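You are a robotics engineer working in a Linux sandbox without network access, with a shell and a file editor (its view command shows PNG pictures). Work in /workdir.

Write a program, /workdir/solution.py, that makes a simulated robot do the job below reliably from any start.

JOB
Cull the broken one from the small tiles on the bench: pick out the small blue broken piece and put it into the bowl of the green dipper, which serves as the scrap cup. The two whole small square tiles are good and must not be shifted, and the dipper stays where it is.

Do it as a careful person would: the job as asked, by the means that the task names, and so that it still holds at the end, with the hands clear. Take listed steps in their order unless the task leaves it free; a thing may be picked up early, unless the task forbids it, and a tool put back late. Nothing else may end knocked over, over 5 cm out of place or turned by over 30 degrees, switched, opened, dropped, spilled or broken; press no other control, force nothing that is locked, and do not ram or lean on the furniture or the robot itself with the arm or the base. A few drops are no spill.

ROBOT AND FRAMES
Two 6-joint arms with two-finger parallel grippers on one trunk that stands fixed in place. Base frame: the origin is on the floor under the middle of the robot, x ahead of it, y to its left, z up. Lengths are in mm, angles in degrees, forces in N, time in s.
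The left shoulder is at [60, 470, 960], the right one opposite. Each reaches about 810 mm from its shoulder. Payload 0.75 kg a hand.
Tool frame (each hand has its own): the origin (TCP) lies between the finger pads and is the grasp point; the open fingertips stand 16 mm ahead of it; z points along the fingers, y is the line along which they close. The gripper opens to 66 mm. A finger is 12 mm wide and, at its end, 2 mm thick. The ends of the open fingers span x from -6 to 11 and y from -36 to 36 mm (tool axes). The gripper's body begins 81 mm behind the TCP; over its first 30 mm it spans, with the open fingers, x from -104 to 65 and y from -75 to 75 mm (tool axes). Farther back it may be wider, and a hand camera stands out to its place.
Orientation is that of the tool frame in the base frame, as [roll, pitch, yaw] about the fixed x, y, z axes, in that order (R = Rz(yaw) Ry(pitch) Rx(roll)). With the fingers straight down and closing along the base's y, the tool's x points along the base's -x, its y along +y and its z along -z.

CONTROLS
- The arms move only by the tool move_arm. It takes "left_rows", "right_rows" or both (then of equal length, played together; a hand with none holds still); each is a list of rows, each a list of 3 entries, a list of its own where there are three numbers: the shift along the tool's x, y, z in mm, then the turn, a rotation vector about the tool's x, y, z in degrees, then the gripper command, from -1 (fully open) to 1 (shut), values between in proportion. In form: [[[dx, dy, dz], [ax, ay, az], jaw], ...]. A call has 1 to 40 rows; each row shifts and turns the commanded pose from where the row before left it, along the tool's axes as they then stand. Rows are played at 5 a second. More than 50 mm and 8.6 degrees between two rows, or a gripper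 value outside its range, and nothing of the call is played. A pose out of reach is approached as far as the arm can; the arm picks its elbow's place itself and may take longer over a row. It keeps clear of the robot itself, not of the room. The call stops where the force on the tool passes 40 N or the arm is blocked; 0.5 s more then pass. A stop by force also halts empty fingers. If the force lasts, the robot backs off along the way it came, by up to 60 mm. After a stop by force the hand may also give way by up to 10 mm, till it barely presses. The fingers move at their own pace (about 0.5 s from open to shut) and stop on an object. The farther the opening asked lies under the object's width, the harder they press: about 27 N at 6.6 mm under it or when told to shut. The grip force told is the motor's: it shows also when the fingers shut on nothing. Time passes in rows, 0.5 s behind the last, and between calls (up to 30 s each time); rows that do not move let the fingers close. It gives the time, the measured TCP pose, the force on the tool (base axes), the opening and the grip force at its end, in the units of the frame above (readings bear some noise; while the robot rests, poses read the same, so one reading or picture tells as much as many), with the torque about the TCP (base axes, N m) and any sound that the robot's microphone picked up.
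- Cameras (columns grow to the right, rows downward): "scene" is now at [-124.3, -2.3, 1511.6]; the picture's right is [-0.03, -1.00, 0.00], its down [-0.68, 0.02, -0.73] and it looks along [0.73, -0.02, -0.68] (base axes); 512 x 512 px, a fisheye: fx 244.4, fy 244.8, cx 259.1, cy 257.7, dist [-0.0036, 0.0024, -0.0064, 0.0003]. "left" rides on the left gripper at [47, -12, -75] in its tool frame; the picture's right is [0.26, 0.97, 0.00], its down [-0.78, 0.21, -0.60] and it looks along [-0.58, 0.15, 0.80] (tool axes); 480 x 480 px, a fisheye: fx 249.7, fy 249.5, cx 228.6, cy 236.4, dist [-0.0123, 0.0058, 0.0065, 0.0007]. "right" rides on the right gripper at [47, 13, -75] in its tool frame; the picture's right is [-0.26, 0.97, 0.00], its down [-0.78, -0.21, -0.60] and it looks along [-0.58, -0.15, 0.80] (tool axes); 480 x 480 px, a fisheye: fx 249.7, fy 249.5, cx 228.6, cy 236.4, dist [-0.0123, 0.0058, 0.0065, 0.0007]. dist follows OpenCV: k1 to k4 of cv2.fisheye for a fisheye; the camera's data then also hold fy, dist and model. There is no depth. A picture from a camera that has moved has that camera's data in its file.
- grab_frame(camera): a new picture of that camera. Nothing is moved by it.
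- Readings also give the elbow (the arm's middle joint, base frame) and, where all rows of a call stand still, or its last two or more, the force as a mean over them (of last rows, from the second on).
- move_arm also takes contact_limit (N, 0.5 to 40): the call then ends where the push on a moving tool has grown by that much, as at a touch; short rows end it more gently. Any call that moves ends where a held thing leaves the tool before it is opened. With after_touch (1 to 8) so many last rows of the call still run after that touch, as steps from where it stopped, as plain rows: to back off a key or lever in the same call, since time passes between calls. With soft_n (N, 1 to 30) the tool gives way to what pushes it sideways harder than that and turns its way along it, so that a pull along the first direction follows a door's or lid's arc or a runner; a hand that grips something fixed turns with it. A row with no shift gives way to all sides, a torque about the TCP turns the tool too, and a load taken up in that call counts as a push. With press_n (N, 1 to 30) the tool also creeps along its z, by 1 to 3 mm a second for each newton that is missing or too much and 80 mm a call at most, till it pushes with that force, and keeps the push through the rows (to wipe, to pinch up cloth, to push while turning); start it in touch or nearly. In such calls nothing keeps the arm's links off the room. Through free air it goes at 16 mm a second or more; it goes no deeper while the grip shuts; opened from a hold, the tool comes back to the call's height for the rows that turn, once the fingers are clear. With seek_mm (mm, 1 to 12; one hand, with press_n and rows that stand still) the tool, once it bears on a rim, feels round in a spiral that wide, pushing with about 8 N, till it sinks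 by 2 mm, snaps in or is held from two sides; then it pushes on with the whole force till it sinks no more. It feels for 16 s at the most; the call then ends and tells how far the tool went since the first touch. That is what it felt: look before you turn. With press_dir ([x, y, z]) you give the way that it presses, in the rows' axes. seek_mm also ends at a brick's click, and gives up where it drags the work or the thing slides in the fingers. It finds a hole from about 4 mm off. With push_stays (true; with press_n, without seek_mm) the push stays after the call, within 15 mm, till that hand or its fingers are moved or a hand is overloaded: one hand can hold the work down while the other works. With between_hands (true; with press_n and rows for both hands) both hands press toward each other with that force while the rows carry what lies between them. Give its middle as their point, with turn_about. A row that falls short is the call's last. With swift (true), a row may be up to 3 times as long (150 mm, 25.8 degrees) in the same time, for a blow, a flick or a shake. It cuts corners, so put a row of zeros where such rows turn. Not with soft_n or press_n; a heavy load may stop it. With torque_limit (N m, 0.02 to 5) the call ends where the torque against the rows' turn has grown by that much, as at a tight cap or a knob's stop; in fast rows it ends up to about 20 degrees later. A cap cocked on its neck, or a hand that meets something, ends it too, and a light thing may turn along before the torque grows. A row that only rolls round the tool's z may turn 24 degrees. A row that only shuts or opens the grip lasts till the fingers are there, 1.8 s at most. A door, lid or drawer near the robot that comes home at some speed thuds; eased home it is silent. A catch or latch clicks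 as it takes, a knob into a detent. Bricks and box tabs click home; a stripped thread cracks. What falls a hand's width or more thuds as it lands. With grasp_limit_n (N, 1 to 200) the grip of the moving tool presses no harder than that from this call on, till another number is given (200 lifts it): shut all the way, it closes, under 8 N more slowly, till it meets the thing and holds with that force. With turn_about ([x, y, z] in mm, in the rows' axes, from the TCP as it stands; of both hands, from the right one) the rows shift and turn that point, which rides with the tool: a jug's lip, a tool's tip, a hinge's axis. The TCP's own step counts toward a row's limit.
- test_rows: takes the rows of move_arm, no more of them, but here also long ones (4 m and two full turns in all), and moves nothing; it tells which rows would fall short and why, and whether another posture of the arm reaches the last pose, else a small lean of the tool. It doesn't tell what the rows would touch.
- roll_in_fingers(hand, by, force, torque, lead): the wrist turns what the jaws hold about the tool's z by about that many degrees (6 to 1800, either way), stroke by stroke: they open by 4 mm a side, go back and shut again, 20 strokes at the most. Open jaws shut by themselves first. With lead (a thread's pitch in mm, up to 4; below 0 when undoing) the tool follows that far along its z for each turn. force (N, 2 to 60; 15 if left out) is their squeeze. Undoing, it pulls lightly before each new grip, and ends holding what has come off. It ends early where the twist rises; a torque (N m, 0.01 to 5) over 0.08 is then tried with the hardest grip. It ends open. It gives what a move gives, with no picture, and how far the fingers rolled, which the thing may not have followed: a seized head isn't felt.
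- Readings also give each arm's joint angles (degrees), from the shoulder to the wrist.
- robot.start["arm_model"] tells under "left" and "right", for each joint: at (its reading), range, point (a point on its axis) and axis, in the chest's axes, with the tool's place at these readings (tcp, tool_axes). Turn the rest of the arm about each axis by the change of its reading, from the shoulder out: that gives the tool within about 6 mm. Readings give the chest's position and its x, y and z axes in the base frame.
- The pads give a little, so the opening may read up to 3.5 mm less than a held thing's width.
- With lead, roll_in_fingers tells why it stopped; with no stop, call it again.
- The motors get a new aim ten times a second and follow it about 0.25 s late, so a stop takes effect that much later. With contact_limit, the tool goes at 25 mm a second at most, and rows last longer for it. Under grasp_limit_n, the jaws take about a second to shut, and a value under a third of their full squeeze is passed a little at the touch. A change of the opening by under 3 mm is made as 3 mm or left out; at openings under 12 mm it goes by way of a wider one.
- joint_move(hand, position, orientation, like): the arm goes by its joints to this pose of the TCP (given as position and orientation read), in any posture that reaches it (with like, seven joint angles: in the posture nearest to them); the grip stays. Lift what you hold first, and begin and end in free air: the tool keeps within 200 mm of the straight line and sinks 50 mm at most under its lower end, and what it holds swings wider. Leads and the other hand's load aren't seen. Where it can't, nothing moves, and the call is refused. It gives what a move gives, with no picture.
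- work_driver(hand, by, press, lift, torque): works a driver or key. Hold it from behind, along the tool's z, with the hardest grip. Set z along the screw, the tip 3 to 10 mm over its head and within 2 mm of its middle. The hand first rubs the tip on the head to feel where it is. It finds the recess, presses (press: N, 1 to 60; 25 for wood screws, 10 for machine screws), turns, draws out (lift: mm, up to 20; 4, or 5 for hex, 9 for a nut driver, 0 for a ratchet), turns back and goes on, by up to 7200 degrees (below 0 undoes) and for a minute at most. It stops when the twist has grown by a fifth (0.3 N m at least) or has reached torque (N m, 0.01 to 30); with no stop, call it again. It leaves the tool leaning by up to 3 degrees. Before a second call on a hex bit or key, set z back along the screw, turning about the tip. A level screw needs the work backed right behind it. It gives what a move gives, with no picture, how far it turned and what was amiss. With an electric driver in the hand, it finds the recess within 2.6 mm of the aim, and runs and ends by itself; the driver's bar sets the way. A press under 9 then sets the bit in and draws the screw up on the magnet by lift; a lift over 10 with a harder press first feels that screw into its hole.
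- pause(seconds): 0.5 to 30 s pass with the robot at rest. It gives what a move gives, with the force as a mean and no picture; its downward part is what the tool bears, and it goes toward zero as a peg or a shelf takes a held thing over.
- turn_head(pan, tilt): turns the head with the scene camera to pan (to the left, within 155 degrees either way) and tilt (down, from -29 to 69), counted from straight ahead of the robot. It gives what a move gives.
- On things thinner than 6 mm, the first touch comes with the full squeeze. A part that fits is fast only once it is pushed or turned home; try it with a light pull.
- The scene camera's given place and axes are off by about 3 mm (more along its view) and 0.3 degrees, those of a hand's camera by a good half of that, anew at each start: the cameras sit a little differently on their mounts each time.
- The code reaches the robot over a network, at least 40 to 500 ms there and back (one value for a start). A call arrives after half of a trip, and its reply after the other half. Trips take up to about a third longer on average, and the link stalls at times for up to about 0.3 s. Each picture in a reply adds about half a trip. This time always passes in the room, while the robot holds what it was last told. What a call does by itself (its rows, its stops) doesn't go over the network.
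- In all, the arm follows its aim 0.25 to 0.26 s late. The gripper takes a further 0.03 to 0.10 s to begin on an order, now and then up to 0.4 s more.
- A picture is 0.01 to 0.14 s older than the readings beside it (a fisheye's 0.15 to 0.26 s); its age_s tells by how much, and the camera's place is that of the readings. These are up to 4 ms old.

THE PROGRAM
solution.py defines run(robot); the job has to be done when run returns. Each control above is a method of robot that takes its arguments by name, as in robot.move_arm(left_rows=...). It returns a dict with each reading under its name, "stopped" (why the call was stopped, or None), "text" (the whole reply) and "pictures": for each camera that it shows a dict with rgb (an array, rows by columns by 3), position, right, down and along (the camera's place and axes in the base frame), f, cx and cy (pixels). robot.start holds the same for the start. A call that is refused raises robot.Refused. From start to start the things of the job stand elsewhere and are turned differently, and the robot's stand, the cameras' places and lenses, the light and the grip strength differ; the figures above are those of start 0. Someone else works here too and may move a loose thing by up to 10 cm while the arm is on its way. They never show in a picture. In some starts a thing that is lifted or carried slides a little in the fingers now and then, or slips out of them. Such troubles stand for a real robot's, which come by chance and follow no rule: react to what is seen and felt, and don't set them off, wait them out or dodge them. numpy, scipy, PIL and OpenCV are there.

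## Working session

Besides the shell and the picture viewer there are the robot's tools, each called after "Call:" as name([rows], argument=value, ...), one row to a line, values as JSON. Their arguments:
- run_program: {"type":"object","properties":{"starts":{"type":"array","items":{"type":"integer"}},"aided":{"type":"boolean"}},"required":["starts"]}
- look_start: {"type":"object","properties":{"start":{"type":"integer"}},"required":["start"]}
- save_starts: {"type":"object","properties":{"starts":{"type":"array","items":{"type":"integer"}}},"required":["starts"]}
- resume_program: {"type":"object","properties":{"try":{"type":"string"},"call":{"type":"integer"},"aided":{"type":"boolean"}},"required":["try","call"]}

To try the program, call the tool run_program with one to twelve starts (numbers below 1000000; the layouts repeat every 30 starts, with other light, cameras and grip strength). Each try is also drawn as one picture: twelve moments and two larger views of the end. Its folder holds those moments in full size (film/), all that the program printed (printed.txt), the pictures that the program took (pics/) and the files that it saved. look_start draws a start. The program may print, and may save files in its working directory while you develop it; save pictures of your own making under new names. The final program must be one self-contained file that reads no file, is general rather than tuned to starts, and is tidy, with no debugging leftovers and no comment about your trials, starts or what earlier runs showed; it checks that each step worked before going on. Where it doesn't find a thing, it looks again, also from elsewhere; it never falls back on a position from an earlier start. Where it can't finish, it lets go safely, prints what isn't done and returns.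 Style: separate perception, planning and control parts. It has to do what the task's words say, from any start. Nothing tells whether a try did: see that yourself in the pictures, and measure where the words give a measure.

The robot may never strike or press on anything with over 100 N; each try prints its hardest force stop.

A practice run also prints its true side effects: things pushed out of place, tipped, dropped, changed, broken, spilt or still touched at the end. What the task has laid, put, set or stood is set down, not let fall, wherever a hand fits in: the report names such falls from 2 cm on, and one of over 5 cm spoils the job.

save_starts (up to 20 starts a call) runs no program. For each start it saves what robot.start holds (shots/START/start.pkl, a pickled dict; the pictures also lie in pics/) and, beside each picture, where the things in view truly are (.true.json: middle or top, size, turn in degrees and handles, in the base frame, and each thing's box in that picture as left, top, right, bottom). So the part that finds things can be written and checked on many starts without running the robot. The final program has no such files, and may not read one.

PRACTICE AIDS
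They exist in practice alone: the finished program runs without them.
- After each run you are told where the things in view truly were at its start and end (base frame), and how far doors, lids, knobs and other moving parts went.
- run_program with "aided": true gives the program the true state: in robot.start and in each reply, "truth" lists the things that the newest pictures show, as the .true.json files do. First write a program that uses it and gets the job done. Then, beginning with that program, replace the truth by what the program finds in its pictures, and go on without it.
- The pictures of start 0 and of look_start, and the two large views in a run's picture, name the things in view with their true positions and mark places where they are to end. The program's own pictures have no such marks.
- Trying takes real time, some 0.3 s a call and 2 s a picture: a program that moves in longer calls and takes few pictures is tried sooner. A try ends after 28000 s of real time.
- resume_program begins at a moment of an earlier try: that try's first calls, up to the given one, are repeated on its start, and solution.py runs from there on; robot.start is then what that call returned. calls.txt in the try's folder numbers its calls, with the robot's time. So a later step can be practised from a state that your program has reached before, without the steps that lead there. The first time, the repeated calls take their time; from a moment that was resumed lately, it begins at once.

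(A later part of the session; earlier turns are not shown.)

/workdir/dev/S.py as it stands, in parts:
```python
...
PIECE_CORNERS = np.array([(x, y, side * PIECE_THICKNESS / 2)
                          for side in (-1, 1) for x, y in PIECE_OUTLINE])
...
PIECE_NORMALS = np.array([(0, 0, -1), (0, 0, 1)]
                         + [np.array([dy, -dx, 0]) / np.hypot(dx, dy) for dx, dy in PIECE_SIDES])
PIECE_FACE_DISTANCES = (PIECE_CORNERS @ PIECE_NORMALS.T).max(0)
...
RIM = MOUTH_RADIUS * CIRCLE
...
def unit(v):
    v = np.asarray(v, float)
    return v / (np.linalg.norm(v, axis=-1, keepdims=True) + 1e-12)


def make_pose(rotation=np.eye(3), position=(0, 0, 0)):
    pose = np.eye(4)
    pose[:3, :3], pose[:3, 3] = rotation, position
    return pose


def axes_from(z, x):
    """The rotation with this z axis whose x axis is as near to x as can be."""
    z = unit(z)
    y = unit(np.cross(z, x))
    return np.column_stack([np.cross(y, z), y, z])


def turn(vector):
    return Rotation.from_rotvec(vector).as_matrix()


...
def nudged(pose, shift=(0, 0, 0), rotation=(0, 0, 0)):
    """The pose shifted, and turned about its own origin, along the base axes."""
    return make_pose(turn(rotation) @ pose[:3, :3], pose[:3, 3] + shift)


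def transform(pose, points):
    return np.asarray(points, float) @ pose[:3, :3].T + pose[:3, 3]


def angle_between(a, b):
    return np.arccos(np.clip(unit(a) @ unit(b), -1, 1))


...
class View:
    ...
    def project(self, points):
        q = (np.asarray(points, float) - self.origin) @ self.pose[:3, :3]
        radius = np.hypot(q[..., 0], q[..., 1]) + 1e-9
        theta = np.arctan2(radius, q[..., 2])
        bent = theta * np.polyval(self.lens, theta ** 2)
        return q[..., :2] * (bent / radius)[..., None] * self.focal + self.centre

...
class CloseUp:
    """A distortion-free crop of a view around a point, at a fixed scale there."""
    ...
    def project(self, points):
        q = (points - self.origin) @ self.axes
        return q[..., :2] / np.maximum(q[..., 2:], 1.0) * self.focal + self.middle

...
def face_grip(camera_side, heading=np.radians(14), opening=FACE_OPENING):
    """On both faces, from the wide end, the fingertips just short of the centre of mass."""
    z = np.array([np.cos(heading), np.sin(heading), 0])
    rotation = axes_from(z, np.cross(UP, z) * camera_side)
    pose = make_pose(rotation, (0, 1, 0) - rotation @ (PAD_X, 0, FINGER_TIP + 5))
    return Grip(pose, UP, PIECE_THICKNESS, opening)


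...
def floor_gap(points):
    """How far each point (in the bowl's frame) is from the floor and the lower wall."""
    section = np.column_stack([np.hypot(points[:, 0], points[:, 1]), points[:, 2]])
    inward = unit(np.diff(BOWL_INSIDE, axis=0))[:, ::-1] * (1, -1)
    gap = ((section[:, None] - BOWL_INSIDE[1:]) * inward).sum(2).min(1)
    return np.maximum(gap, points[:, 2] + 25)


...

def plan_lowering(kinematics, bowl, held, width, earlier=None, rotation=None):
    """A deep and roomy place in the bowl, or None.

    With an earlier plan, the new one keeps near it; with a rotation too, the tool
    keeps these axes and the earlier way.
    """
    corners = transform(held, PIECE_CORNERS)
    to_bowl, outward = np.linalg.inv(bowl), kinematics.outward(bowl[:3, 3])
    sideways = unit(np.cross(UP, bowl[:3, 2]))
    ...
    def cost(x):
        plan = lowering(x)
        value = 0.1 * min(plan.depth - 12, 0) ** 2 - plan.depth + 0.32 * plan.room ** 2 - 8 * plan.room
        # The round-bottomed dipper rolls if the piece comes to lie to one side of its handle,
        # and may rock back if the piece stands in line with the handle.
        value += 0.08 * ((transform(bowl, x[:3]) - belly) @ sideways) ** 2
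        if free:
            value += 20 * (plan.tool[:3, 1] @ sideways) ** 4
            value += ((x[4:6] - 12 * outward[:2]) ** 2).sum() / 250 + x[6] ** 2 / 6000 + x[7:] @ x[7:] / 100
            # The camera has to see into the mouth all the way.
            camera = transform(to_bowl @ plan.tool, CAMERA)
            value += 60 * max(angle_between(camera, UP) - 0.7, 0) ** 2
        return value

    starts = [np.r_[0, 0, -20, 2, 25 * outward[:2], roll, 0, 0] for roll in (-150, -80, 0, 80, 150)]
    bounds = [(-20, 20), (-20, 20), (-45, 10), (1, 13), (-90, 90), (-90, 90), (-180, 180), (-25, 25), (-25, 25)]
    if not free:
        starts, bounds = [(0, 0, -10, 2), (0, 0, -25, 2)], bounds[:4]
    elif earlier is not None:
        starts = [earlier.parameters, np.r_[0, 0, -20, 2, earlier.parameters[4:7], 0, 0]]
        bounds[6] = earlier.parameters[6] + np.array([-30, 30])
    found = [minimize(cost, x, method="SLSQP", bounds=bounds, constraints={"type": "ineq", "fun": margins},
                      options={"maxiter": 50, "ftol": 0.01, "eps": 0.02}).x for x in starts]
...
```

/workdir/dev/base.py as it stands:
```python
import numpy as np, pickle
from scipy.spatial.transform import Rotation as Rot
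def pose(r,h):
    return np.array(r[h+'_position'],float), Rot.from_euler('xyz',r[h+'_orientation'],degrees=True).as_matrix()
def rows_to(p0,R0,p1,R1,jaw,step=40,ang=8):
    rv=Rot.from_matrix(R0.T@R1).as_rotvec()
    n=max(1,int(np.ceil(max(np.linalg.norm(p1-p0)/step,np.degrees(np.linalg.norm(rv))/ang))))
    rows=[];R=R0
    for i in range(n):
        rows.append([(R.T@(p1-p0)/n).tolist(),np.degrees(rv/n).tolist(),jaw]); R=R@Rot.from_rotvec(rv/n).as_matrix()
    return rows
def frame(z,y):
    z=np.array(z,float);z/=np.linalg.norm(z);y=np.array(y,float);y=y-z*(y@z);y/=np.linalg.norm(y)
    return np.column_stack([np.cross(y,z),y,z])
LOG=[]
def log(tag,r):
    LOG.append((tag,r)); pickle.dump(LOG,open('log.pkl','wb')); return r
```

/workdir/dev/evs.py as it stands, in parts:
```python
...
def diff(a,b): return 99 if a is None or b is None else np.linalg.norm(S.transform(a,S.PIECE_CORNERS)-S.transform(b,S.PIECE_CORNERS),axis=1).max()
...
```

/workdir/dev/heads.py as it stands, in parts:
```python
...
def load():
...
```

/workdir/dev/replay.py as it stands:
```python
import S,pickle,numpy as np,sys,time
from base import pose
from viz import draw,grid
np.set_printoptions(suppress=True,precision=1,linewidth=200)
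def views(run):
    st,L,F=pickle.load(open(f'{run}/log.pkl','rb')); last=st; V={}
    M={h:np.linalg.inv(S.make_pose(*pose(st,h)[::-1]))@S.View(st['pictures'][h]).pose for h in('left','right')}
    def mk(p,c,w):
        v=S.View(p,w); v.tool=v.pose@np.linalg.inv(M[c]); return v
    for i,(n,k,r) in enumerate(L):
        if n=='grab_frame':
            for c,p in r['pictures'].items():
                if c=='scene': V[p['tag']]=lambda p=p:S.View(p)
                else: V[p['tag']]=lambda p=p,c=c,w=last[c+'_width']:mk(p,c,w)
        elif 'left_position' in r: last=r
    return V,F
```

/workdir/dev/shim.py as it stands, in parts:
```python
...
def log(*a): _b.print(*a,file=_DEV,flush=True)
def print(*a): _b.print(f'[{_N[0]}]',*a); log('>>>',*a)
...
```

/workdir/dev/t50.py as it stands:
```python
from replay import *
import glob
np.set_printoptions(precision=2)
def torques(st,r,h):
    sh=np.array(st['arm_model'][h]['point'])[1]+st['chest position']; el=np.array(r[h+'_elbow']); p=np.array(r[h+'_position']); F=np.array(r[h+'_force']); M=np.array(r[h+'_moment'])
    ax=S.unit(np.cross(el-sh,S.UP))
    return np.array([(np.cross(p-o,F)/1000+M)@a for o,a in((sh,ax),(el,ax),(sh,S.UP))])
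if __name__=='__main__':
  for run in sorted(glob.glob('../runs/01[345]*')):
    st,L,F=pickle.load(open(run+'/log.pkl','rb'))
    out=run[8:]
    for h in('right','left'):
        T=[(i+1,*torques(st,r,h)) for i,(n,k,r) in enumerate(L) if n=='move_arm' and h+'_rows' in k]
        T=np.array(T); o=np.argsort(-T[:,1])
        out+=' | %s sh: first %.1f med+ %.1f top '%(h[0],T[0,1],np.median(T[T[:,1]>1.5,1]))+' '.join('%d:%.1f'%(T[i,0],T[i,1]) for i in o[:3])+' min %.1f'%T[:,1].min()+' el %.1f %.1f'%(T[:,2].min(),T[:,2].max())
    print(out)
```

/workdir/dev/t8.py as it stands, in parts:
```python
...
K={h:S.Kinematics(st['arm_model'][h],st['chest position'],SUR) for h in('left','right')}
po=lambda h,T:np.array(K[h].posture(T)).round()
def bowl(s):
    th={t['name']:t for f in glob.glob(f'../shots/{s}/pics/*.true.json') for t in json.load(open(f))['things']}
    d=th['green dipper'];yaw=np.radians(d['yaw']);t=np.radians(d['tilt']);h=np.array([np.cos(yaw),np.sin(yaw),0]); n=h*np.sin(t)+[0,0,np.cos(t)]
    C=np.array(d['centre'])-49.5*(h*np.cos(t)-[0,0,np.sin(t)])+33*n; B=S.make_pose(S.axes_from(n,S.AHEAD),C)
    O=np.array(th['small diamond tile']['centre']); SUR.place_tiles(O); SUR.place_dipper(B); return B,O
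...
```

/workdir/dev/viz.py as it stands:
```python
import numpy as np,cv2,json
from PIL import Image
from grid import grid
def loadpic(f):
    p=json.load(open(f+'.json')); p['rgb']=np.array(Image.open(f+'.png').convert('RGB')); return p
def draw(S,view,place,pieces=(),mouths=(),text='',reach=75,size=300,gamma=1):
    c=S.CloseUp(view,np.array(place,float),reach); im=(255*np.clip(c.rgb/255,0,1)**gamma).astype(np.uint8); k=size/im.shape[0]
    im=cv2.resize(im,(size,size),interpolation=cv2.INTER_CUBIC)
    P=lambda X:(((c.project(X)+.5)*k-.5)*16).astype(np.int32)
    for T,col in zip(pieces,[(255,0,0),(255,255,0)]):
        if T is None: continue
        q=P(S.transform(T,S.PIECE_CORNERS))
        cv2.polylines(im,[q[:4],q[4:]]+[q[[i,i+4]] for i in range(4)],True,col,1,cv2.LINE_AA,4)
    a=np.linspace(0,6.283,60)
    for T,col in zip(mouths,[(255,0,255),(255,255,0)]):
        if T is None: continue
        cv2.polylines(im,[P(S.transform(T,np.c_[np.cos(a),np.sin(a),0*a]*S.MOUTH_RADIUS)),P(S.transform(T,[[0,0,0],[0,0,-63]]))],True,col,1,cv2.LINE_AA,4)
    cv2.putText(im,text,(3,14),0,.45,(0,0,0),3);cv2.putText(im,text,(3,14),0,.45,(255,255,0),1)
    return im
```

```bash
cd /workdir/dev; cat > drop.py <<'E'
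# vectorised drop model: prism in a bowl that is hinged on the edge of its bottom
import numpy as np, S, cv2
f32=np.float32
PROF=S.BOWL_INSIDE
def _sdf(prof):
    r,z=np.meshgrid(np.arange(0,80,.25),np.arange(-80,40,.25),indexing='ij'); P=np.stack([r,z],-1)
    inward=S.unit(np.diff(prof,axis=0))[:,::-1]*(1,-1)
    g=((P[...,None,:]-prof[1:])*inward).sum(-1); i=g.argmin(-1)
    d=g.min(-1); d[z>0]=9
    return np.concatenate([d[...,None],inward[i]],-1).astype(f32)
SDF=_sdf(PROF)
C=S.PIECE_CORNERS.astype(f32); NRM=S.PIECE_NORMALS.astype(f32); FD=S.PIECE_FACE_DISTANCES.astype(f32)
g=np.stack(np.meshgrid(np.arange(-35,36.),np.arange(-20,28.),np.arange(-8.5,9)),-1).reshape(-1,3); g=g[(g@NRM.T<FD).all(1)]
IB=(g**2).sum(1).mean()*np.eye(3)-g.T@g/len(g); IBI=np.linalg.inv(IB).astype(f32); IB=IB.astype(f32)
RIMP=S.RIM[::2].astype(f32)
FING=np.array([(S.PAD_X+e*(6+.22*b),s,16-b) for s in(-1,1) for e in(-1,1) for b in(0,12)],f32)
def cross(a,b):
    return np.stack([a[...,1]*b[...,2]-a[...,2]*b[...,1],a[...,2]*b[...,0]-a[...,0]*b[...,2],a[...,0]*b[...,1]-a[...,1]*b[...,0]],-1)
def ry(a):
    c,s=np.cos(a),np.sin(a); R=np.zeros(a.shape+(3,3),f32); R[:,0,0]=R[:,2,2]=c; R[:,0,2]=s; R[:,2,0]=-s; R[:,1,1]=1; return R
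PIV=np.array([24,0,-66],f32)
def drop(piece,tool,way,mu=.6,md=.55,com=(6,36),tilt=21,opening=25,T=1.5,dt=6e-4):
    """poses in level axes at the mouth's middle, x along the handle"""
    N=len(piece); t0=f32(np.radians(tilt)); phi=np.full(N,t0,f32); dphi=np.zeros(N,f32)
    mouth=-(ry(phi[:1])[0]@PIV)
    p=(piece[:,:3,3]+mouth).astype(f32); R=piece[:,:3,:3].astype(f32); v=np.zeros((N,3),f32); w=v.copy()
    fl=FING*(1,opening/2,1); fp=(np.einsum('nij,kj->nki',tool[:,:3,:3],fl)+tool[:,None,:3,3]+mouth).astype(f32); way=way.astype(f32)
    mu=np.broadcast_to(np.asarray(mu,f32).reshape(-1,1),(N,1)); md=np.asarray(md,f32)
    mus=np.concatenate([np.repeat(mu,9,1),np.ones((N,8),f32)],1); Id=md*(com[0]**2+com[1]**2+55**2)
    ft=np.zeros((N,17,3),f32); k,c=f32(4e4),f32(170); ar=np.arange(N); dt=f32(dt); near=None
    for it in range(int(T/dt)):
        t=it*dt; D=ry(phi); Rt=R.transpose(0,2,1); Dt=D.transpose(0,2,1)
        rc=C@Rt; b=(rc+p[:,None])@D+PIV
        r=np.hypot(b[...,0],b[...,1])+f32(1e-4); i=np.clip((r*4).astype(int),0,319); j=np.clip(((b[...,2]+80)*4).astype(int),0,479)
        s=SDF[i,j]; d1=s[...,0]+(r-i*f32(.25))*s[...,1]+(b[...,2]+80-j*f32(.25))*s[...,2]
        n1=np.stack([s[...,1]*b[...,0]/r,s[...,1]*b[...,1]/r,s[...,2]],-1)@Dt
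        if it%8==0: near=(((((RIMP-PIV)@Dt-p[:,None])@R)@NRM.T)-FD).max(-1).argmin(1)
        back=f32(max(t-.6,0)*80)
        ro=np.concatenate([(RIMP[near]-PIV)[:,None]@Dt,fp-(back*way)[:,None]],1)-p[:,None]
        e=(ro@R)@NRM.T-FD; a=e.argmax(-1); d2=e.max(-1); n2=-NRM[a]@Rt
        rr=np.concatenate([rc,ro],1); n=np.concatenate([n1,n2],1); pen=-np.concatenate([d1,d2],1)
        vr=v[:,None]+cross(w[:,None],rr); X=rr[:,:9]+p[:,None]
        vr[:,:9,0]-=dphi[:,None]*X[...,2]; vr[:,:9,2]+=dphi[:,None]*X[...,0]
        if t>.6: vr[:,9:]+=80*way[:,None]
        vn=(vr*n).sum(-1); fn=np.maximum(k*np.minimum(pen,1.5)-c*vn,0)*(pen>0)
        vt=vr-vn[...,None]*n; ft-=k*dt*vt; ft-=(ft*n).sum(-1,keepdims=True)*n
        lim=mus*fn; ft*=np.minimum(1,lim/(np.sqrt((ft*ft).sum(-1))+f32(1e-3)))[...,None]
        f=ft-f32(.5)*c*vt; f*=np.minimum(1,lim/(np.sqrt((f*f).sum(-1))+f32(1e-3)))[...,None]
        f+=fn[...,None]*n
        F=f.sum(1); F[:,2]-=9810; M=cross(rr,f).sum(1)
        tq=-(X[...,2]*f[:,:9,0]-X[...,0]*f[:,:9,2]).sum(1)+md*9810*(com[0]*np.cos(phi)+com[1]*np.sin(phi))
        wb=(w[:,None]@R)[:,0]; Mb=(M[:,None]@R)[:,0]-cross(wb,wb@IB)
        w=((wb+dt*Mb@IBI)[:,None]@Rt)[:,0]; v+=dt*F; p+=dt*v
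        dphi+=dt*(tq/Id).astype(f32); phi+=dt*dphi; stop=(phi>t0)|(phi<0); dphi[stop]=0; phi=np.clip(phi,0,t0)
        R=R+dt*cross(w[:,None],Rt).transpose(0,2,1)
        if it%10==0: R=f32(1.5)*R-f32(.5)*R@(R.transpose(0,2,1)@R)
    return p,R,np.degrees(phi)
from scipy.spatial.transform import Rotation as Ro
def jitter(P,Tl,way,n,rng,mm=2,deg=2.5):
    Ps,Ts,Ws=[],[],[]; Bi=np.linalg.inv(S.make_pose(S.turn(S.LEFT*np.radians(21))))
    for _ in range(n):
        Q=S.nudged(P,rng.normal(0,mm,3),np.radians(rng.normal(0,deg,3)))
        for _ in range(20):
            if S.floor_gap(S.transform(Bi@Q,S.PIECE_CORNERS)).min()>0: break
            Q=S.nudged(Q,-way)
        Ps.append(Q); Ts.append(Q@np.linalg.inv(P)@Tl); Ws.append(way)
    return np.array(Ps),np.array(Ts),np.array(Ws)
E
cat > t70.py <<'E'
# gather real releases
from replay import *
import glob
out=[]
for run in sorted(glob.glob('../runs/0[12]*')):
    try: st,L,F=pickle.load(open(f'{run}/log.pkl','rb'))
    except: continue
    idx=[i for i,(n,k,r) in enumerate(L) if n=='move_arm' and 'left_rows' in k and 23<r['left_width']<28]
    if not idx: continue
    try:
        i=idx[0]; V,_=views(run)
        H=[f for f in F if f[0]=='track_held_piece' and int(f[1][:-1])<=i+1][-1]; held=np.linalg.inv(V[H[1]]().tool)@H[4]
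        Bf=[f for f in F if f[0]=='find_bowl' and f[4] is not None and int(f[1][:-1])<=i+1][-1]; B=Bf[4]
    except Exception as e: continue
    if int(Bf[1][:-1])!=i: continue
    tool=V[Bf[1]]().tool; P=tool@held
    hd=S.unit(B[:3,2]*(1,1,0)); D=np.linalg.inv(S.make_pose(S.axes_from(S.UP,hd),B[:3,3]))
    out.append((run[8:],D@P,D@tool,np.degrees(np.arccos(B[2,2]))))
pickle.dump(out,open('releases.pkl','wb')); print(len(out))
E
python3 t70.py
cat > t71.py <<'E'
import drop,S,pickle,numpy as np,time,sys
np.set_printoptions(precision=0,suppress=True,linewidth=200)
rel=[r for r in pickle.load(open('releases.pkl','rb')) if r[3]<30 and r[0]>'022']; rel.sort(key=lambda r:int(r[0].split('start')[1])%30)
rng=np.random.default_rng(0); n=16; mus=[.3,.5,.8]
J=[drop.jitter(P,T,T[:3,2],n*len(mus),rng) for _,P,T,_ in rel]
P,T,W=[np.concatenate(x) for x in zip(*J)]; mu=np.tile(np.repeat(mus,n),len(rel))
t=time.time(); p,R,phi=drop.drop(P,T,W,mu); print(time.time()-t,len(P))
p=p.reshape(len(rel),len(mus),n,3); phi=phi.reshape(len(rel),len(mus),n)
for r,q,f in zip(rel,p,phi):
    print(r[0],'L%2d'%(int(r[0].split('start')[1])%30),' | '.join('rock %3.0f%% x %3.0f z %3.0f'%(100*(f[m]<10).mean(),np.median(q[m,:,0]),850+np.median(q[m,:,2])) for m in range(len(mus))))
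print((phi<10).mean((0,2))*100)
E
python3 t71.py
```

```text
112
44.56653046607971 1872
022_start300 L 0 rock   0% x   4 z 893 | rock   0% x   5 z 893 | rock   6% x   5 z 893
024_start360 L 0 rock   0% x   4 z 893 | rock   0% x   5 z 893 | rock   6% x   4 z 893
025_start390 L 0 rock   6% x  -1 z 881 | rock   0% x  11 z 890 | rock   0% x  11 z 891
022_start301 L 1 rock   0% x  -4 z 882 | rock  31% x  -4 z 882 | rock  19% x   4 z 887
022_start302 L 2 rock 100% x -31 z 875 | rock 100% x -35 z 875 | rock 100% x -35 z 875
025_start362 L 2 rock  31% x  -7 z 881 | rock  44% x  -7 z 882 | rock  50% x -13 z 879
022_start303 L 3 rock  25% x  -5 z 882 | rock  12% x   7 z 890 | rock  19% x   6 z 890
022_start304 L 4 rock  19% x  -3 z 880 | rock   0% x  -4 z 880 | rock  25% x  -3 z 880
022_start306 L 6 rock   0% x   0 z 880 | rock  88% x -19 z 870 | rock  94% x -19 z 872
022_start307 L 7 rock   6% x  -4 z 882 | rock  50% x -16 z 876 | rock  81% x -29 z 871
022_start308 L 8 rock   0% x  -2 z 881 | rock  38% x  -2 z 881 | rock  62% x -25 z 871
022_start309 L 9 rock  25% x  -8 z 882 | rock  38% x  -8 z 882 | rock  50% x -14 z 880
022_start310 L10 rock   0% x  -1 z 881 | rock  25% x  -1 z 881 | rock  62% x -23 z 871
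022_start311 L11 rock 100% x -27 z 877 | rock 100% x -27 z 877 | rock 100% x -25 z 877
025_start371 L11 rock  44% x  -6 z 881 | rock  31% x  -6 z 881 | rock  62% x -18 z 877
023_start312 L12 rock   0% x  -4 z 881 | rock   0% x  -3 z 881 | rock   6% x  -3 z 881
024_start342 L12 rock   0% x  -3 z 881 | rock   0% x  -3 z 881 | rock   6% x  -3 z 881
023_start313 L13 rock   0% x  -5 z 881 | rock   0% x  11 z 889 | rock   0% x  12 z 890
024_start343 L13 rock  12% x  -5 z 881 | rock  12% x  10 z 887 | rock   0% x  12 z 889
024_start344 L14 rock  94% x -23 z 869 | rock  88% x -25 z 869 | rock  88% x -28 z 869
025_start374 L14 rock   6% x  -3 z 881 | rock   6% x  -2 z 881 | rock  56% x -21 z 874
023_start315 L15 rock   0% x  -2 z 880 | rock   0% x  -3 z 880 | rock   0% x  -3 z 880
024_start345 L15 rock   0% x  -2 z 880 | rock   6% x  -3 z 880 | rock   0% x  -3 z 880
023_start316 L16 rock   0% x  -0 z 880 | rock  75% x -20 z 870 | rock  75% x -18 z 872
023_start317 L17 rock   0% x  -2 z 880 | rock   0% x  -2 z 881 | rock   6% x  -2 z 881
024_start347 L17 rock   6% x  -3 z 880 | rock  12% x  -3 z 881 | rock  12% x  -3 z 881
025_start377 L17 rock  19% x  -5 z 881 | rock  12% x  -5 z 881 | rock  12% x  -5 z 881
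024_start348 L18 rock   0% x  -2 z 880 | rock   0% x  -1 z 880 | rock   0% x   0 z 881
025_start378 L18 rock  31% x  -5 z 881 | rock  12% x  -5 z 881 | rock  25% x  -6 z 881
024_start349 L19 rock   0% x  -1 z 881 | rock  75% x -23 z 869 | rock  75% x -22 z 872
024_start350 L20 rock  25% x  -1 z 880 | rock  62% x -23 z 869 | rock 100% x -23 z 870
025_start381 L21 rock  25% x  -4 z 880 | rock  25% x  -4 z 881 | rock  75% x -17 z 878
024_start352 L22 rock   6% x   5 z 892 | rock  19% x   5 z 892 | rock  12% x   5 z 893
025_start382 L22 rock  75% x -23 z 867 | rock  81% x -23 z 868 | rock  69% x -22 z 870
025_start383 L23 rock  25% x  -0 z 880 | rock  94% x -23 z 869 | rock  81% x -21 z 871
024_start357 L27 rock   6% x   5 z 893 | rock  12% x   5 z 893 | rock   6% x   5 z 893
025_start387 L27 rock  19% x  -7 z 882 | rock  62% x -30 z 873 | rock  94% x -29 z 873
025_start417 L27 rock  56% x -17 z 877 | rock  31% x  -5 z 881 | rock  56% x -22 z 875
024_start358 L28 rock  38% x  -6 z 881 | rock   0% x   9 z 891 | rock   0% x  12 z 892
[21. 32. 41.]
```

```bash
cd /workdir/dev; cat > t72.py <<'E'
import drop,S,pickle,numpy as np,time,sys
np.set_printoptions(precision=0,suppress=True,linewidth=200)
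rel=[r for r in pickle.load(open('releases.pkl','rb')) if r[3]<30 and r[0]>'017']; rel.sort(key=lambda r:int(r[0].split('start')[1])%30)
rng=np.random.default_rng(0); n=10; mus=[.1,.2,.3]; md=float(sys.argv[1])
J=[drop.jitter(P,T,T[:3,2],n*len(mus),rng) for _,P,T,_ in rel]
P,T,W=[np.concatenate(x) for x in zip(*J)]; mu=np.tile(np.repeat(mus,n),len(rel))
p,R,phi=drop.drop(P,T,W,mu,md=md)
p=p.reshape(len(rel),len(mus),n,3); phi=phi.reshape(len(rel),len(mus),n)
print('md',md,len(rel),(phi<10).mean((0,2))*100)
for r,q,f in zip(rel,p,phi):
    if (f<10).mean()>.25 or r[0][-3:] in('357','382','300','352'): print(r[0],'L%2d'%(int(r[0].split('start')[1])%30),' | '.join('rock %3.0f%% x %3.0f z %3.0f'%(100*(f[m]<10).mean(),np.median(q[m,:,0]),850+np.median(q[m,:,2])) for m in range(len(mus))))
E
export OMP_NUM_THREADS=1 OPENBLAS_NUM_THREADS=1; python3 t72.py .6 > a.txt & python3 t72.py 1.0 > b.txt; wait; cat a.txt b.txt
```

```text
md 0.6 68 [28. 19. 21.]
022_start300 L 0 rock  30% x   1 z 880 | rock  10% x   0 z 887 | rock   0% x   4 z 893
019_start182 L 2 rock 100% x -26 z 876 | rock 100% x -25 z 866 | rock 100% x -32 z 871
021_start272 L 2 rock 100% x -30 z 876 | rock 100% x -28 z 876 | rock 100% x -27 z 876
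022_start302 L 2 rock 100% x -27 z 876 | rock 100% x -26 z 866 | rock 100% x -27 z 876
022_start303 L 3 rock  30% x  -3 z 880 | rock  10% x  -5 z 881 | rock  40% x  -7 z 882
019_start214 L 4 rock  70% x -22 z 876 | rock  80% x -18 z 877 | rock 100% x -19 z 877
021_start189 L 9 rock  30% x  -4 z 881 | rock  70% x -22 z 877 | rock  60% x -31 z 869
022_start309 L 9 rock  50% x -12 z 879 | rock   0% x  -7 z 882 | rock  30% x  -8 z 882
022_start310 L10 rock  60% x -18 z 876 | rock  20% x  -5 z 880 | rock  10% x  -1 z 880
020_start251 L11 rock 100% x -26 z 876 | rock 100% x -27 z 876 | rock 100% x -24 z 877
022_start311 L11 rock  90% x -30 z 876 | rock 100% x -29 z 876 | rock 100% x -27 z 877
025_start371 L11 rock  20% x  -4 z 881 | rock  20% x  -5 z 881 | rock  40% x  -6 z 881
020_start252 L12 rock 100% x -31 z 876 | rock 100% x -29 z 876 | rock 100% x -28 z 876
024_start344 L14 rock  90% x -19 z 876 | rock  70% x -19 z 876 | rock  80% x -25 z 870
021_start195 L15 rock  30% x   2 z 880 | rock  40% x   2 z 881 | rock  30% x   5 z 881
020_start257 L17 rock 100% x -29 z 876 | rock 100% x -27 z 876 | rock 100% x -24 z 876
024_start350 L20 rock  70% x -18 z 876 | rock   0% x  -2 z 880 | rock  10% x  -1 z 880
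019_start232 L22 rock  90% x -18 z 876 | rock   0% x  -3 z 880 | rock   0% x   6 z 891
024_start352 L22 rock  90% x -18 z 876 | rock   0% x  -2 z 880 | rock   0% x   6 z 892
025_start382 L22 rock  50% x -11 z 878 | rock  50% x -12 z 873 | rock  80% x -23 z 867
024_start357 L27 rock  50% x -11 z 878 | rock   0% x   5 z 893 | rock  10% x   5 z 893
025_start387 L27 rock  40% x  -6 z 878 | rock  40% x  -7 z 880 | rock  30% x  -7 z 882
025_start417 L27 rock  90% x -19 z 876 | rock  40% x  -5 z 880 | rock  50% x -16 z 875
md 1.0 68 [ 9. 11. 11.]
022_start300 L 0 rock   0% x   1 z 880 | rock  10% x   0 z 887 | rock   0% x   4 z 893
019_start182 L 2 rock  50% x -13 z 879 | rock  80% x -24 z 877 | rock  60% x -22 z 877
021_start272 L 2 rock  70% x -24 z 876 | rock 100% x -26 z 876 | rock 100% x -26 z 876
022_start302 L 2 rock  70% x -25 z 876 | rock  90% x -24 z 877 | rock  60% x -23 z 877
020_start251 L11 rock  70% x -21 z 876 | rock  90% x -24 z 876 | rock  80% x -21 z 877
022_start311 L11 rock  90% x -28 z 876 | rock 100% x -27 z 876 | rock  90% x -26 z 877
020_start252 L12 rock  90% x -29 z 876 | rock 100% x -28 z 876 | rock  90% x -27 z 877
024_start344 L14 rock  50% x -13 z 876 | rock   0% x  -2 z 879 | rock  40% x  -8 z 876
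020_start257 L17 rock  70% x -22 z 876 | rock 100% x -24 z 876 | rock 100% x -23 z 877
024_start352 L22 rock  10% x  -1 z 880 | rock   0% x  -3 z 880 | rock   0% x   6 z 892
025_start382 L22 rock   0% x  -2 z 880 | rock  40% x  -2 z 879 | rock  80% x -22 z 867
024_start357 L27 rock   0% x  -1 z 880 | rock   0% x   5 z 893 | rock   0% x   5 z 893
```

```bash
cd /workdir/dev; cat t64.py; cat t52.py; python3 t64.py 022_start302 022_start311 020_start251 020_start252 020_start257 021_start272 024_start357 025_start382 024_start344 024_start352 022_start301 022_start304
```

```text
# last bowl picture before and after the release
from replay import *
import glob,cv2
from PIL import Image
ims=[]
for run in sorted(sum([glob.glob('../runs/'+g) for g in sys.argv[1:]],[])):
    V,F=views(run)
    B=[f for f in F if f[0]=='find_bowl' and f[4] is not None]
    f=B[-1]; v=V[f[1]](); T=f[4]; n=T[:3,2]; hd=S.unit(n*(1,1,0))
    c=S.CloseUp(v,T[:3,3]-20*n,62); im=np.clip(c.rgb,0,255).astype(np.uint8)
    a,b=c.project(np.array([T[:3,3],T[:3,3]+hd*10])); ang=np.degrees(np.arctan2(*(b-a)[::-1]))
    im=cv2.warpAffine(im,cv2.getRotationMatrix2D((c.middle,c.middle),ang+90,1),im.shape[:2])
    s=int(run.split('start')[1]); cv2.putText(im,f'{s} L{s%30}',(3,14),0,.5,(255,0,0),2); ims.append(im)
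ims+=[ims[0]*0]*(-len(ims)%6)
Image.fromarray(np.vstack([np.hstack(ims[i:i+6]) for i in range(0,len(ims),6)])).save('../v.png')
from t50 import *
for run in sorted(glob.glob('../runs/%s*'%sys.argv[1])):
    st,L,F=pickle.load(open(run+'/log.pkl','rb'))
    idx=[i for i,(n,k,r) in enumerate(L) if n=='move_arm' and 'left_rows' in k and 23<r['left_width']<28]
    if not idx: continue
    i=idx[0]; r=L[i][2]; r2=L[i+1][2]
    R=S.Rotation.from_euler('xyz',r['left_orientation'],degrees=True).as_matrix()
    B=[(int(f[1][:-1]),f[4]) for f in F if f[0]=='find_bowl' and f[4] is not None]
    b=[T[:3,3] for t,T in B if t<=i+1][-2:]+[T[:3,3] for t,T in B if t>i+1][:1]
    print(run[8:],'call',i+1,'tq',torques(st,L[i-2][2],'left')[0].round(1),torques(st,r,'left')[0].round(1),'out',((np.array(r2['left_position'])-r['left_position'])@R).round(),'cmd',np.sum([x[0] for x in L[i+1][1]['left_rows']],0).round(),'bowl',np.diff(b,axis=0).round().tolist())
```

View /workdir/v.png

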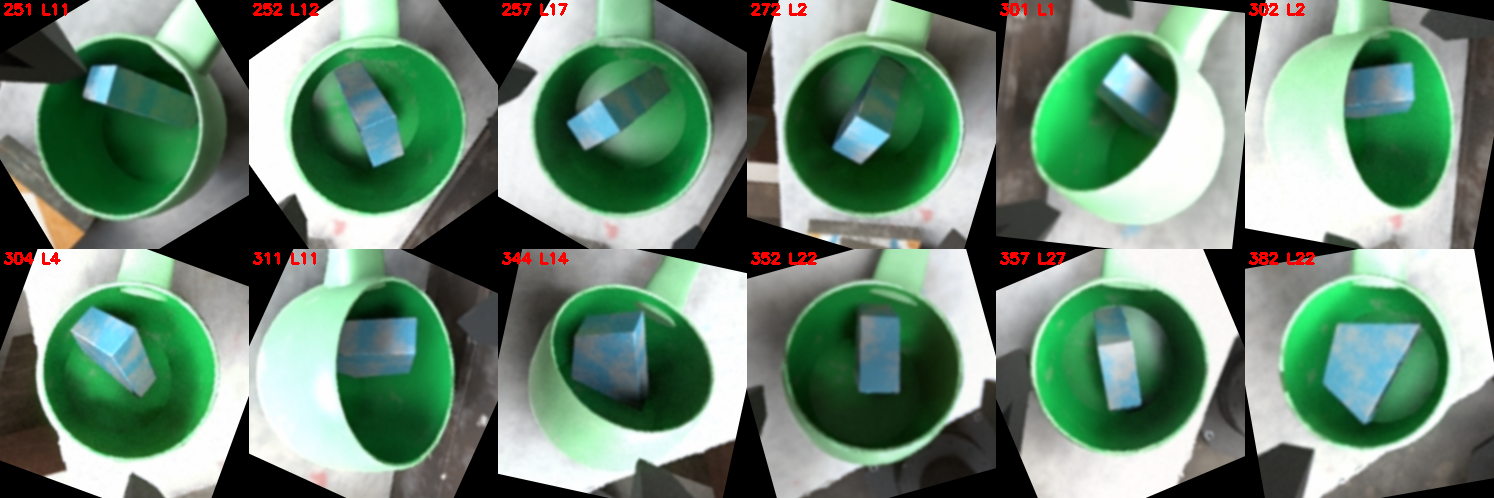

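```bash
cd /workdir/dev; cat > t73.py <<'E'
# final tilt from the last view (free tilt), with floor circles
from replay import *
import glob,cv2
from PIL import Image
ims=[]
for run in sorted(sum([glob.glob('../runs/'+g) for g in sys.argv[1:]],[])):
    V,F=views(run)
    B=[f for f in F if f[0]=='find_bowl' and f[4] is not None]
    f=B[-1]; v=V[f[1]](); T=f[4]; n=B[1][4][:3,2]; hd=S.unit(n*(1,1,0))
    c=S.CloseUp(v,T[:3,3]-20*n,55); im=np.clip(255*(c.rgb/255).clip(0,1)**.7,0,255).astype(np.uint8); k=2; im=cv2.resize(im,None,fx=k,fy=k,interpolation=cv2.INTER_CUBIC)
    for tilt,col in((21,(255,0,0)),(0,(255,255,0))):
        G=S.make_pose(S.axes_from(hd*np.sin(np.radians(tilt))+S.UP*np.cos(np.radians(tilt)),hd),T[:3,3])
        for q in c.project(S.transform(G,S.CIRCLE*28+(0,0,-63))): cv2.circle(im,(int(q[0]*k),int(q[1]*k)),1,col,-1)
    s=int(run.split('start')[1]); cv2.putText(im,f'{s} L{s%30}',(3,14),0,.5,(255,0,0),2); ims.append(im)
ims+=[ims[0]*0]*(-len(ims)%4)
Image.fromarray(np.vstack([np.hstack(ims[i:i+4]) for i in range(0,len(ims),4)])).save('../v.png')
E
python3 t73.py 020_start252 020_start257 021_start272 024_start357 025_start382 024_start344 024_start352 022_start304
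```

```text
(no output)
```

View /workdir/v.png

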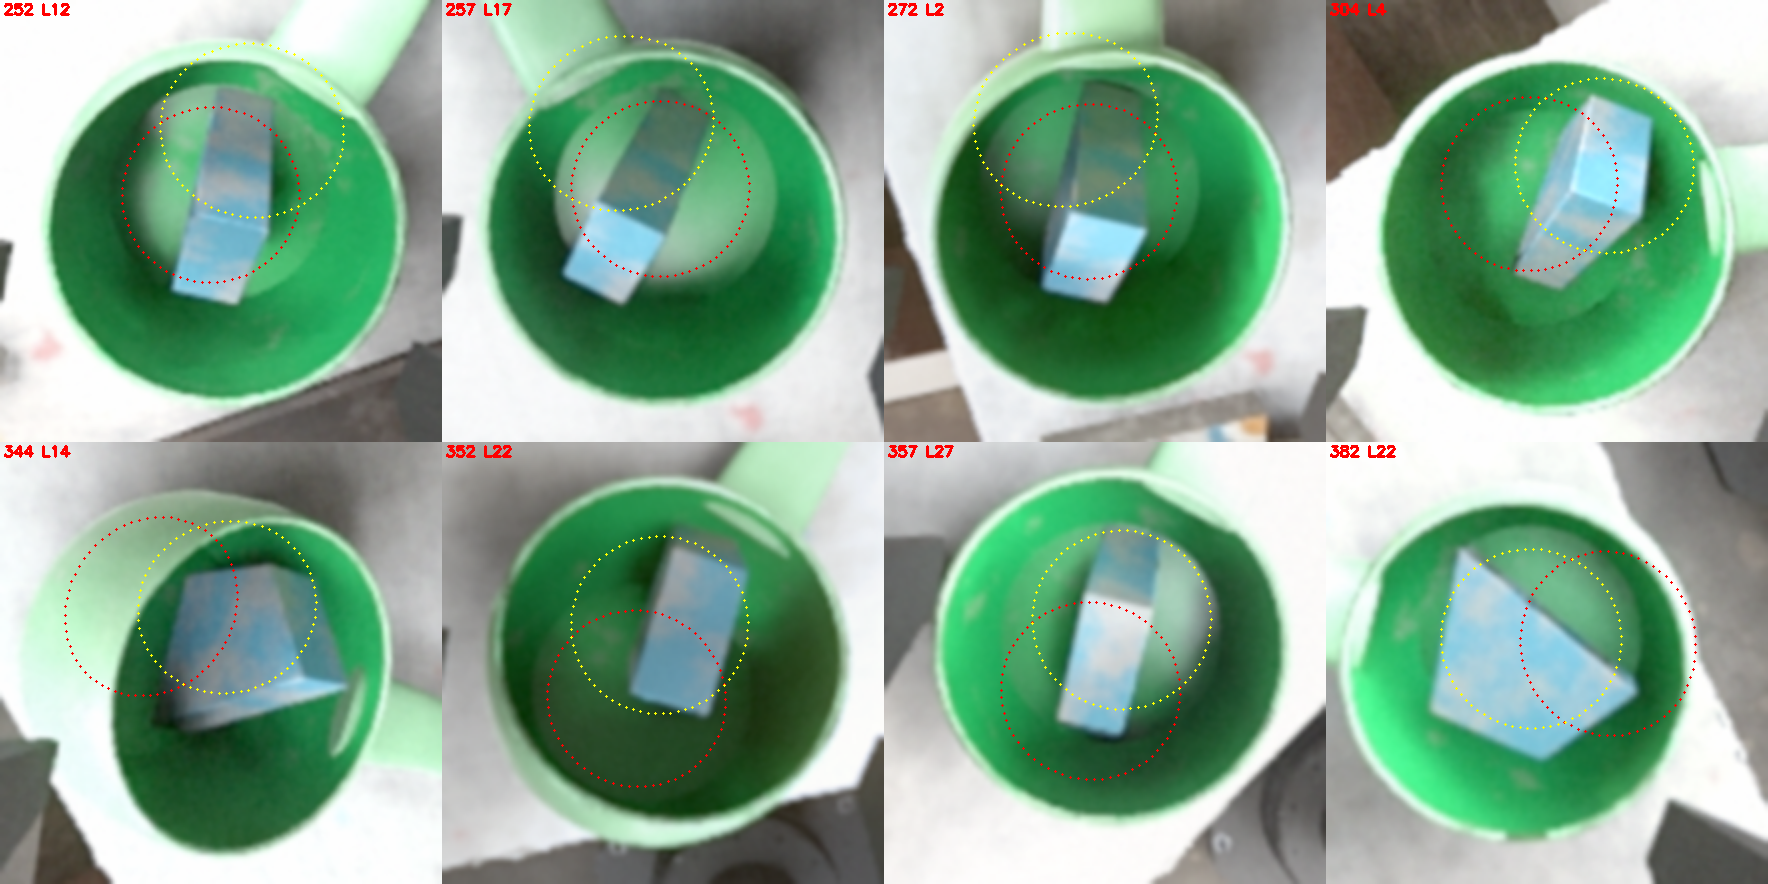

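```bash
cd /workdir/dev; sed -i 's/^PROF=S.BOWL_INSIDE/PROF=np.array([(38,0),(42,-14),(44,-30),(43,-42),(39,-54),(34,-63),(0,-63)],float)/' drop.py
sed -i 's/S.floor_gap(S.transform(Bi@Q,S.PIECE_CORNERS)).min()>0/gap(S.transform(Bi@Q,S.PIECE_CORNERS)).min()>0/' drop.py
cat >> drop.py <<'E'
def gap(b):
    r=np.hypot(b[:,0],b[:,1]); return SDF[np.clip((r*4).astype(int),0,319),np.clip(((b[:,2]+80)*4).astype(int),0,479),0]+9*(b[:,2]>-20)
E
sed -i 's/mus=\[.1,.2,.3\]/mus=[.2,.35,.5]/' t72.py
export OMP_NUM_THREADS=1 OPENBLAS_NUM_THREADS=1; python3 t72.py .7 > a.txt & python3 t72.py 1.0 > b.txt; wait; cat a.txt b.txt
```

```text
md 0.7 68 [21. 24. 30.]
022_start300 L 0 rock   0% x   4 z 893 | rock   0% x   5 z 893 | rock   0% x   4 z 893
019_start182 L 2 rock 100% x -19 z 876 | rock 100% x -21 z 876 | rock  80% x -19 z 876
021_start272 L 2 rock 100% x -22 z 876 | rock 100% x -22 z 876 | rock 100% x -23 z 876
022_start302 L 2 rock  90% x -20 z 876 | rock 100% x -20 z 876 | rock 100% x -19 z 876
025_start362 L 2 rock  50% x  -3 z 876 | rock  60% x -13 z 876 | rock  50% x  -7 z 876
019_start214 L 4 rock  90% x -16 z 876 | rock 100% x -16 z 876 | rock 100% x -16 z 876
022_start304 L 4 rock  30% x   6 z 876 | rock  30% x   6 z 876 | rock  60% x  -9 z 876
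021_start189 L 9 rock  60% x -12 z 876 | rock 100% x -15 z 876 | rock  90% x -16 z 876
022_start309 L 9 rock  90% x -15 z 876 | rock  80% x -14 z 876 | rock  70% x -14 z 876
020_start251 L11 rock 100% x -18 z 876 | rock 100% x -20 z 876 | rock 100% x -20 z 876
022_start311 L11 rock 100% x -25 z 876 | rock 100% x -24 z 876 | rock 100% x -23 z 876
025_start371 L11 rock  80% x -10 z 876 | rock  50% x  -2 z 876 | rock  60% x -11 z 876
020_start252 L12 rock 100% x -25 z 876 | rock 100% x -24 z 876 | rock 100% x -23 z 876
024_start344 L14 rock   0% x   6 z 876 | rock  40% x   2 z 876 | rock  70% x -21 z 862
020_start257 L17 rock 100% x -21 z 876 | rock 100% x -21 z 876 | rock 100% x -21 z 876
023_start317 L17 rock  30% x   6 z 876 | rock  20% x   6 z 876 | rock  40% x   3 z 876
024_start347 L17 rock  20% x   6 z 876 | rock  30% x   6 z 876 | rock  50% x  -2 z 876
025_start377 L17 rock  20% x   6 z 877 | rock  30% x   6 z 877 | rock  30% x   4 z 877
025_start378 L18 rock  20% x   5 z 877 | rock  40% x   5 z 877 | rock  60% x -14 z 876
025_start381 L21 rock  70% x  -9 z 876 | rock 100% x -12 z 876 | rock  70% x -10 z 876
024_start352 L22 rock  10% x   1 z 877 | rock   0% x   6 z 892 | rock   0% x   5 z 892
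025_start382 L22 rock  50% x -11 z 869 | rock  90% x -21 z 862 | rock  90% x -21 z 862
024_start357 L27 rock   0% x   5 z 892 | rock   0% x   5 z 893 | rock   0% x   5 z 893
025_start387 L27 rock  20% x   4 z 877 | rock  70% x -14 z 876 | rock  80% x -15 z 878
md 1.0 68 [10. 12. 16.]
022_start300 L 0 rock   0% x   4 z 893 | rock   0% x   5 z 893 | rock   0% x   4 z 893
019_start182 L 2 rock  40% x  -0 z 878 | rock  40% x  -5 z 879 | rock  30% x  -3 z 880
021_start272 L 2 rock 100% x -22 z 876 | rock  80% x -21 z 876 | rock 100% x -22 z 876
022_start302 L 2 rock  80% x -19 z 876 | rock  80% x -20 z 876 | rock  40% x  -5 z 879
019_start214 L 4 rock  50% x  -7 z 876 | rock  50% x  -5 z 876 | rock  60% x -15 z 876
020_start251 L11 rock  90% x -19 z 876 | rock 100% x -19 z 876 | rock  90% x -19 z 876
022_start311 L11 rock 100% x -23 z 876 | rock  90% x -23 z 876 | rock 100% x -23 z 876
020_start252 L12 rock  90% x -24 z 876 | rock 100% x -23 z 876 | rock  90% x -23 z 876
024_start344 L14 rock   0% x   6 z 876 | rock  40% x   3 z 876 | rock  70% x -21 z 862
020_start257 L17 rock  50% x -11 z 877 | rock  40% x -10 z 881 | rock  10% x -10 z 881
024_start352 L22 rock   0% x   1 z 877 | rock   0% x   6 z 892 | rock   0% x   5 z 892
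025_start382 L22 rock  50% x -11 z 869 | rock  90% x -21 z 862 | rock  90% x -21 z 862
024_start357 L27 rock   0% x   5 z 892 | rock   0% x   5 z 893 | rock   0% x   5 z 893
```

```bash
cd /workdir/dev; cat > t74.py <<'E'
# random feasible lowerings for each layout, each dropped several times
import S,numpy as np,sys,inspect,pickle,drop
from t8 import *
src=inspect.getsource(S.plan_lowering)
src=src.replace("value += 20 * (plan.tool[:3, 1] @ sideways) ** 4","value += EXTRA(plan,x)").replace("for roll in (-150, -80, 0, 80, 150)]","for roll in ROLLS]")
G=dict(vars(S)); exec(src,G)
rng=np.random.default_rng(int(sys.argv[1])); out=[]
for s in [s for s in range(int(sys.argv[1]),30,2) if s not in(5,25)]:
    B,O=bowl(s); C=B[:3,3]; n=B[:3,2]; hd=S.unit(n*(1,1,0)); Di=np.linalg.inv(S.make_pose(S.axes_from(S.UP,hd),C))
    got=0
    for k in range(90):
        cs=rng.choice([-1,1]); H=np.linalg.inv(S.face_grip(cs).pose); roll=rng.uniform(-160,160); lean=rng.normal(0,15,2); al=rng.normal(2,5)
        G['ROLLS']=[roll]; G['EXTRA']=lambda plan,x:(x[6]-roll)**2/50+((x[4:6]-lean)**2).sum()/40+.3*((Di@plan.tool@H)[0,3]-al)**2
        l=G['plan_lowering'](K['left'],B,H,18)
        if l is None or l.room<4.5 or l.depth<3: continue
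        out.append(dict(s=s,cs=cs,P=Di@l.tool@H,T=Di@l.tool,way=Di[:3,:3]@l.way,depth=l.depth,room=l.room,roll=po('left',l.tool)[3],view=np.degrees(S.angle_between(S.transform(l.tool,S.CAMERA)-C,n)))); got+=1
        if got==36: break
n=16
J=[drop.jitter(o['P'],o['T'],o['way'],n,rng) for o in out]; P,T,W=[np.concatenate(x) for x in zip(*J)]
res=[]
for i in range(0,len(P),1024):
    m=len(P[i:i+1024]); res.append(drop.drop(P[i:i+1024],T[i:i+1024],W[i:i+1024],rng.uniform(.2,.55,m),md=rng.uniform(.7,1.2,m),T=1.4))
p,R,phi=[np.concatenate(x) for x in zip(*res)]
for o,q,f in zip(out,p.reshape(-1,n,3),phi.reshape(-1,n)): o['risk']=(f<10).mean(); o['end']=q
pickle.dump(out,open(f'plans{sys.argv[1]}.pkl','wb'))
E
export OMP_NUM_THREADS=1 OPENBLAS_NUM_THREADS=1; time (python3 t74.py 0 & python3 t74.py 1; wait)
```

```text
real	6m45.816s
user	11m32.076s
sys	0m0.352s
```

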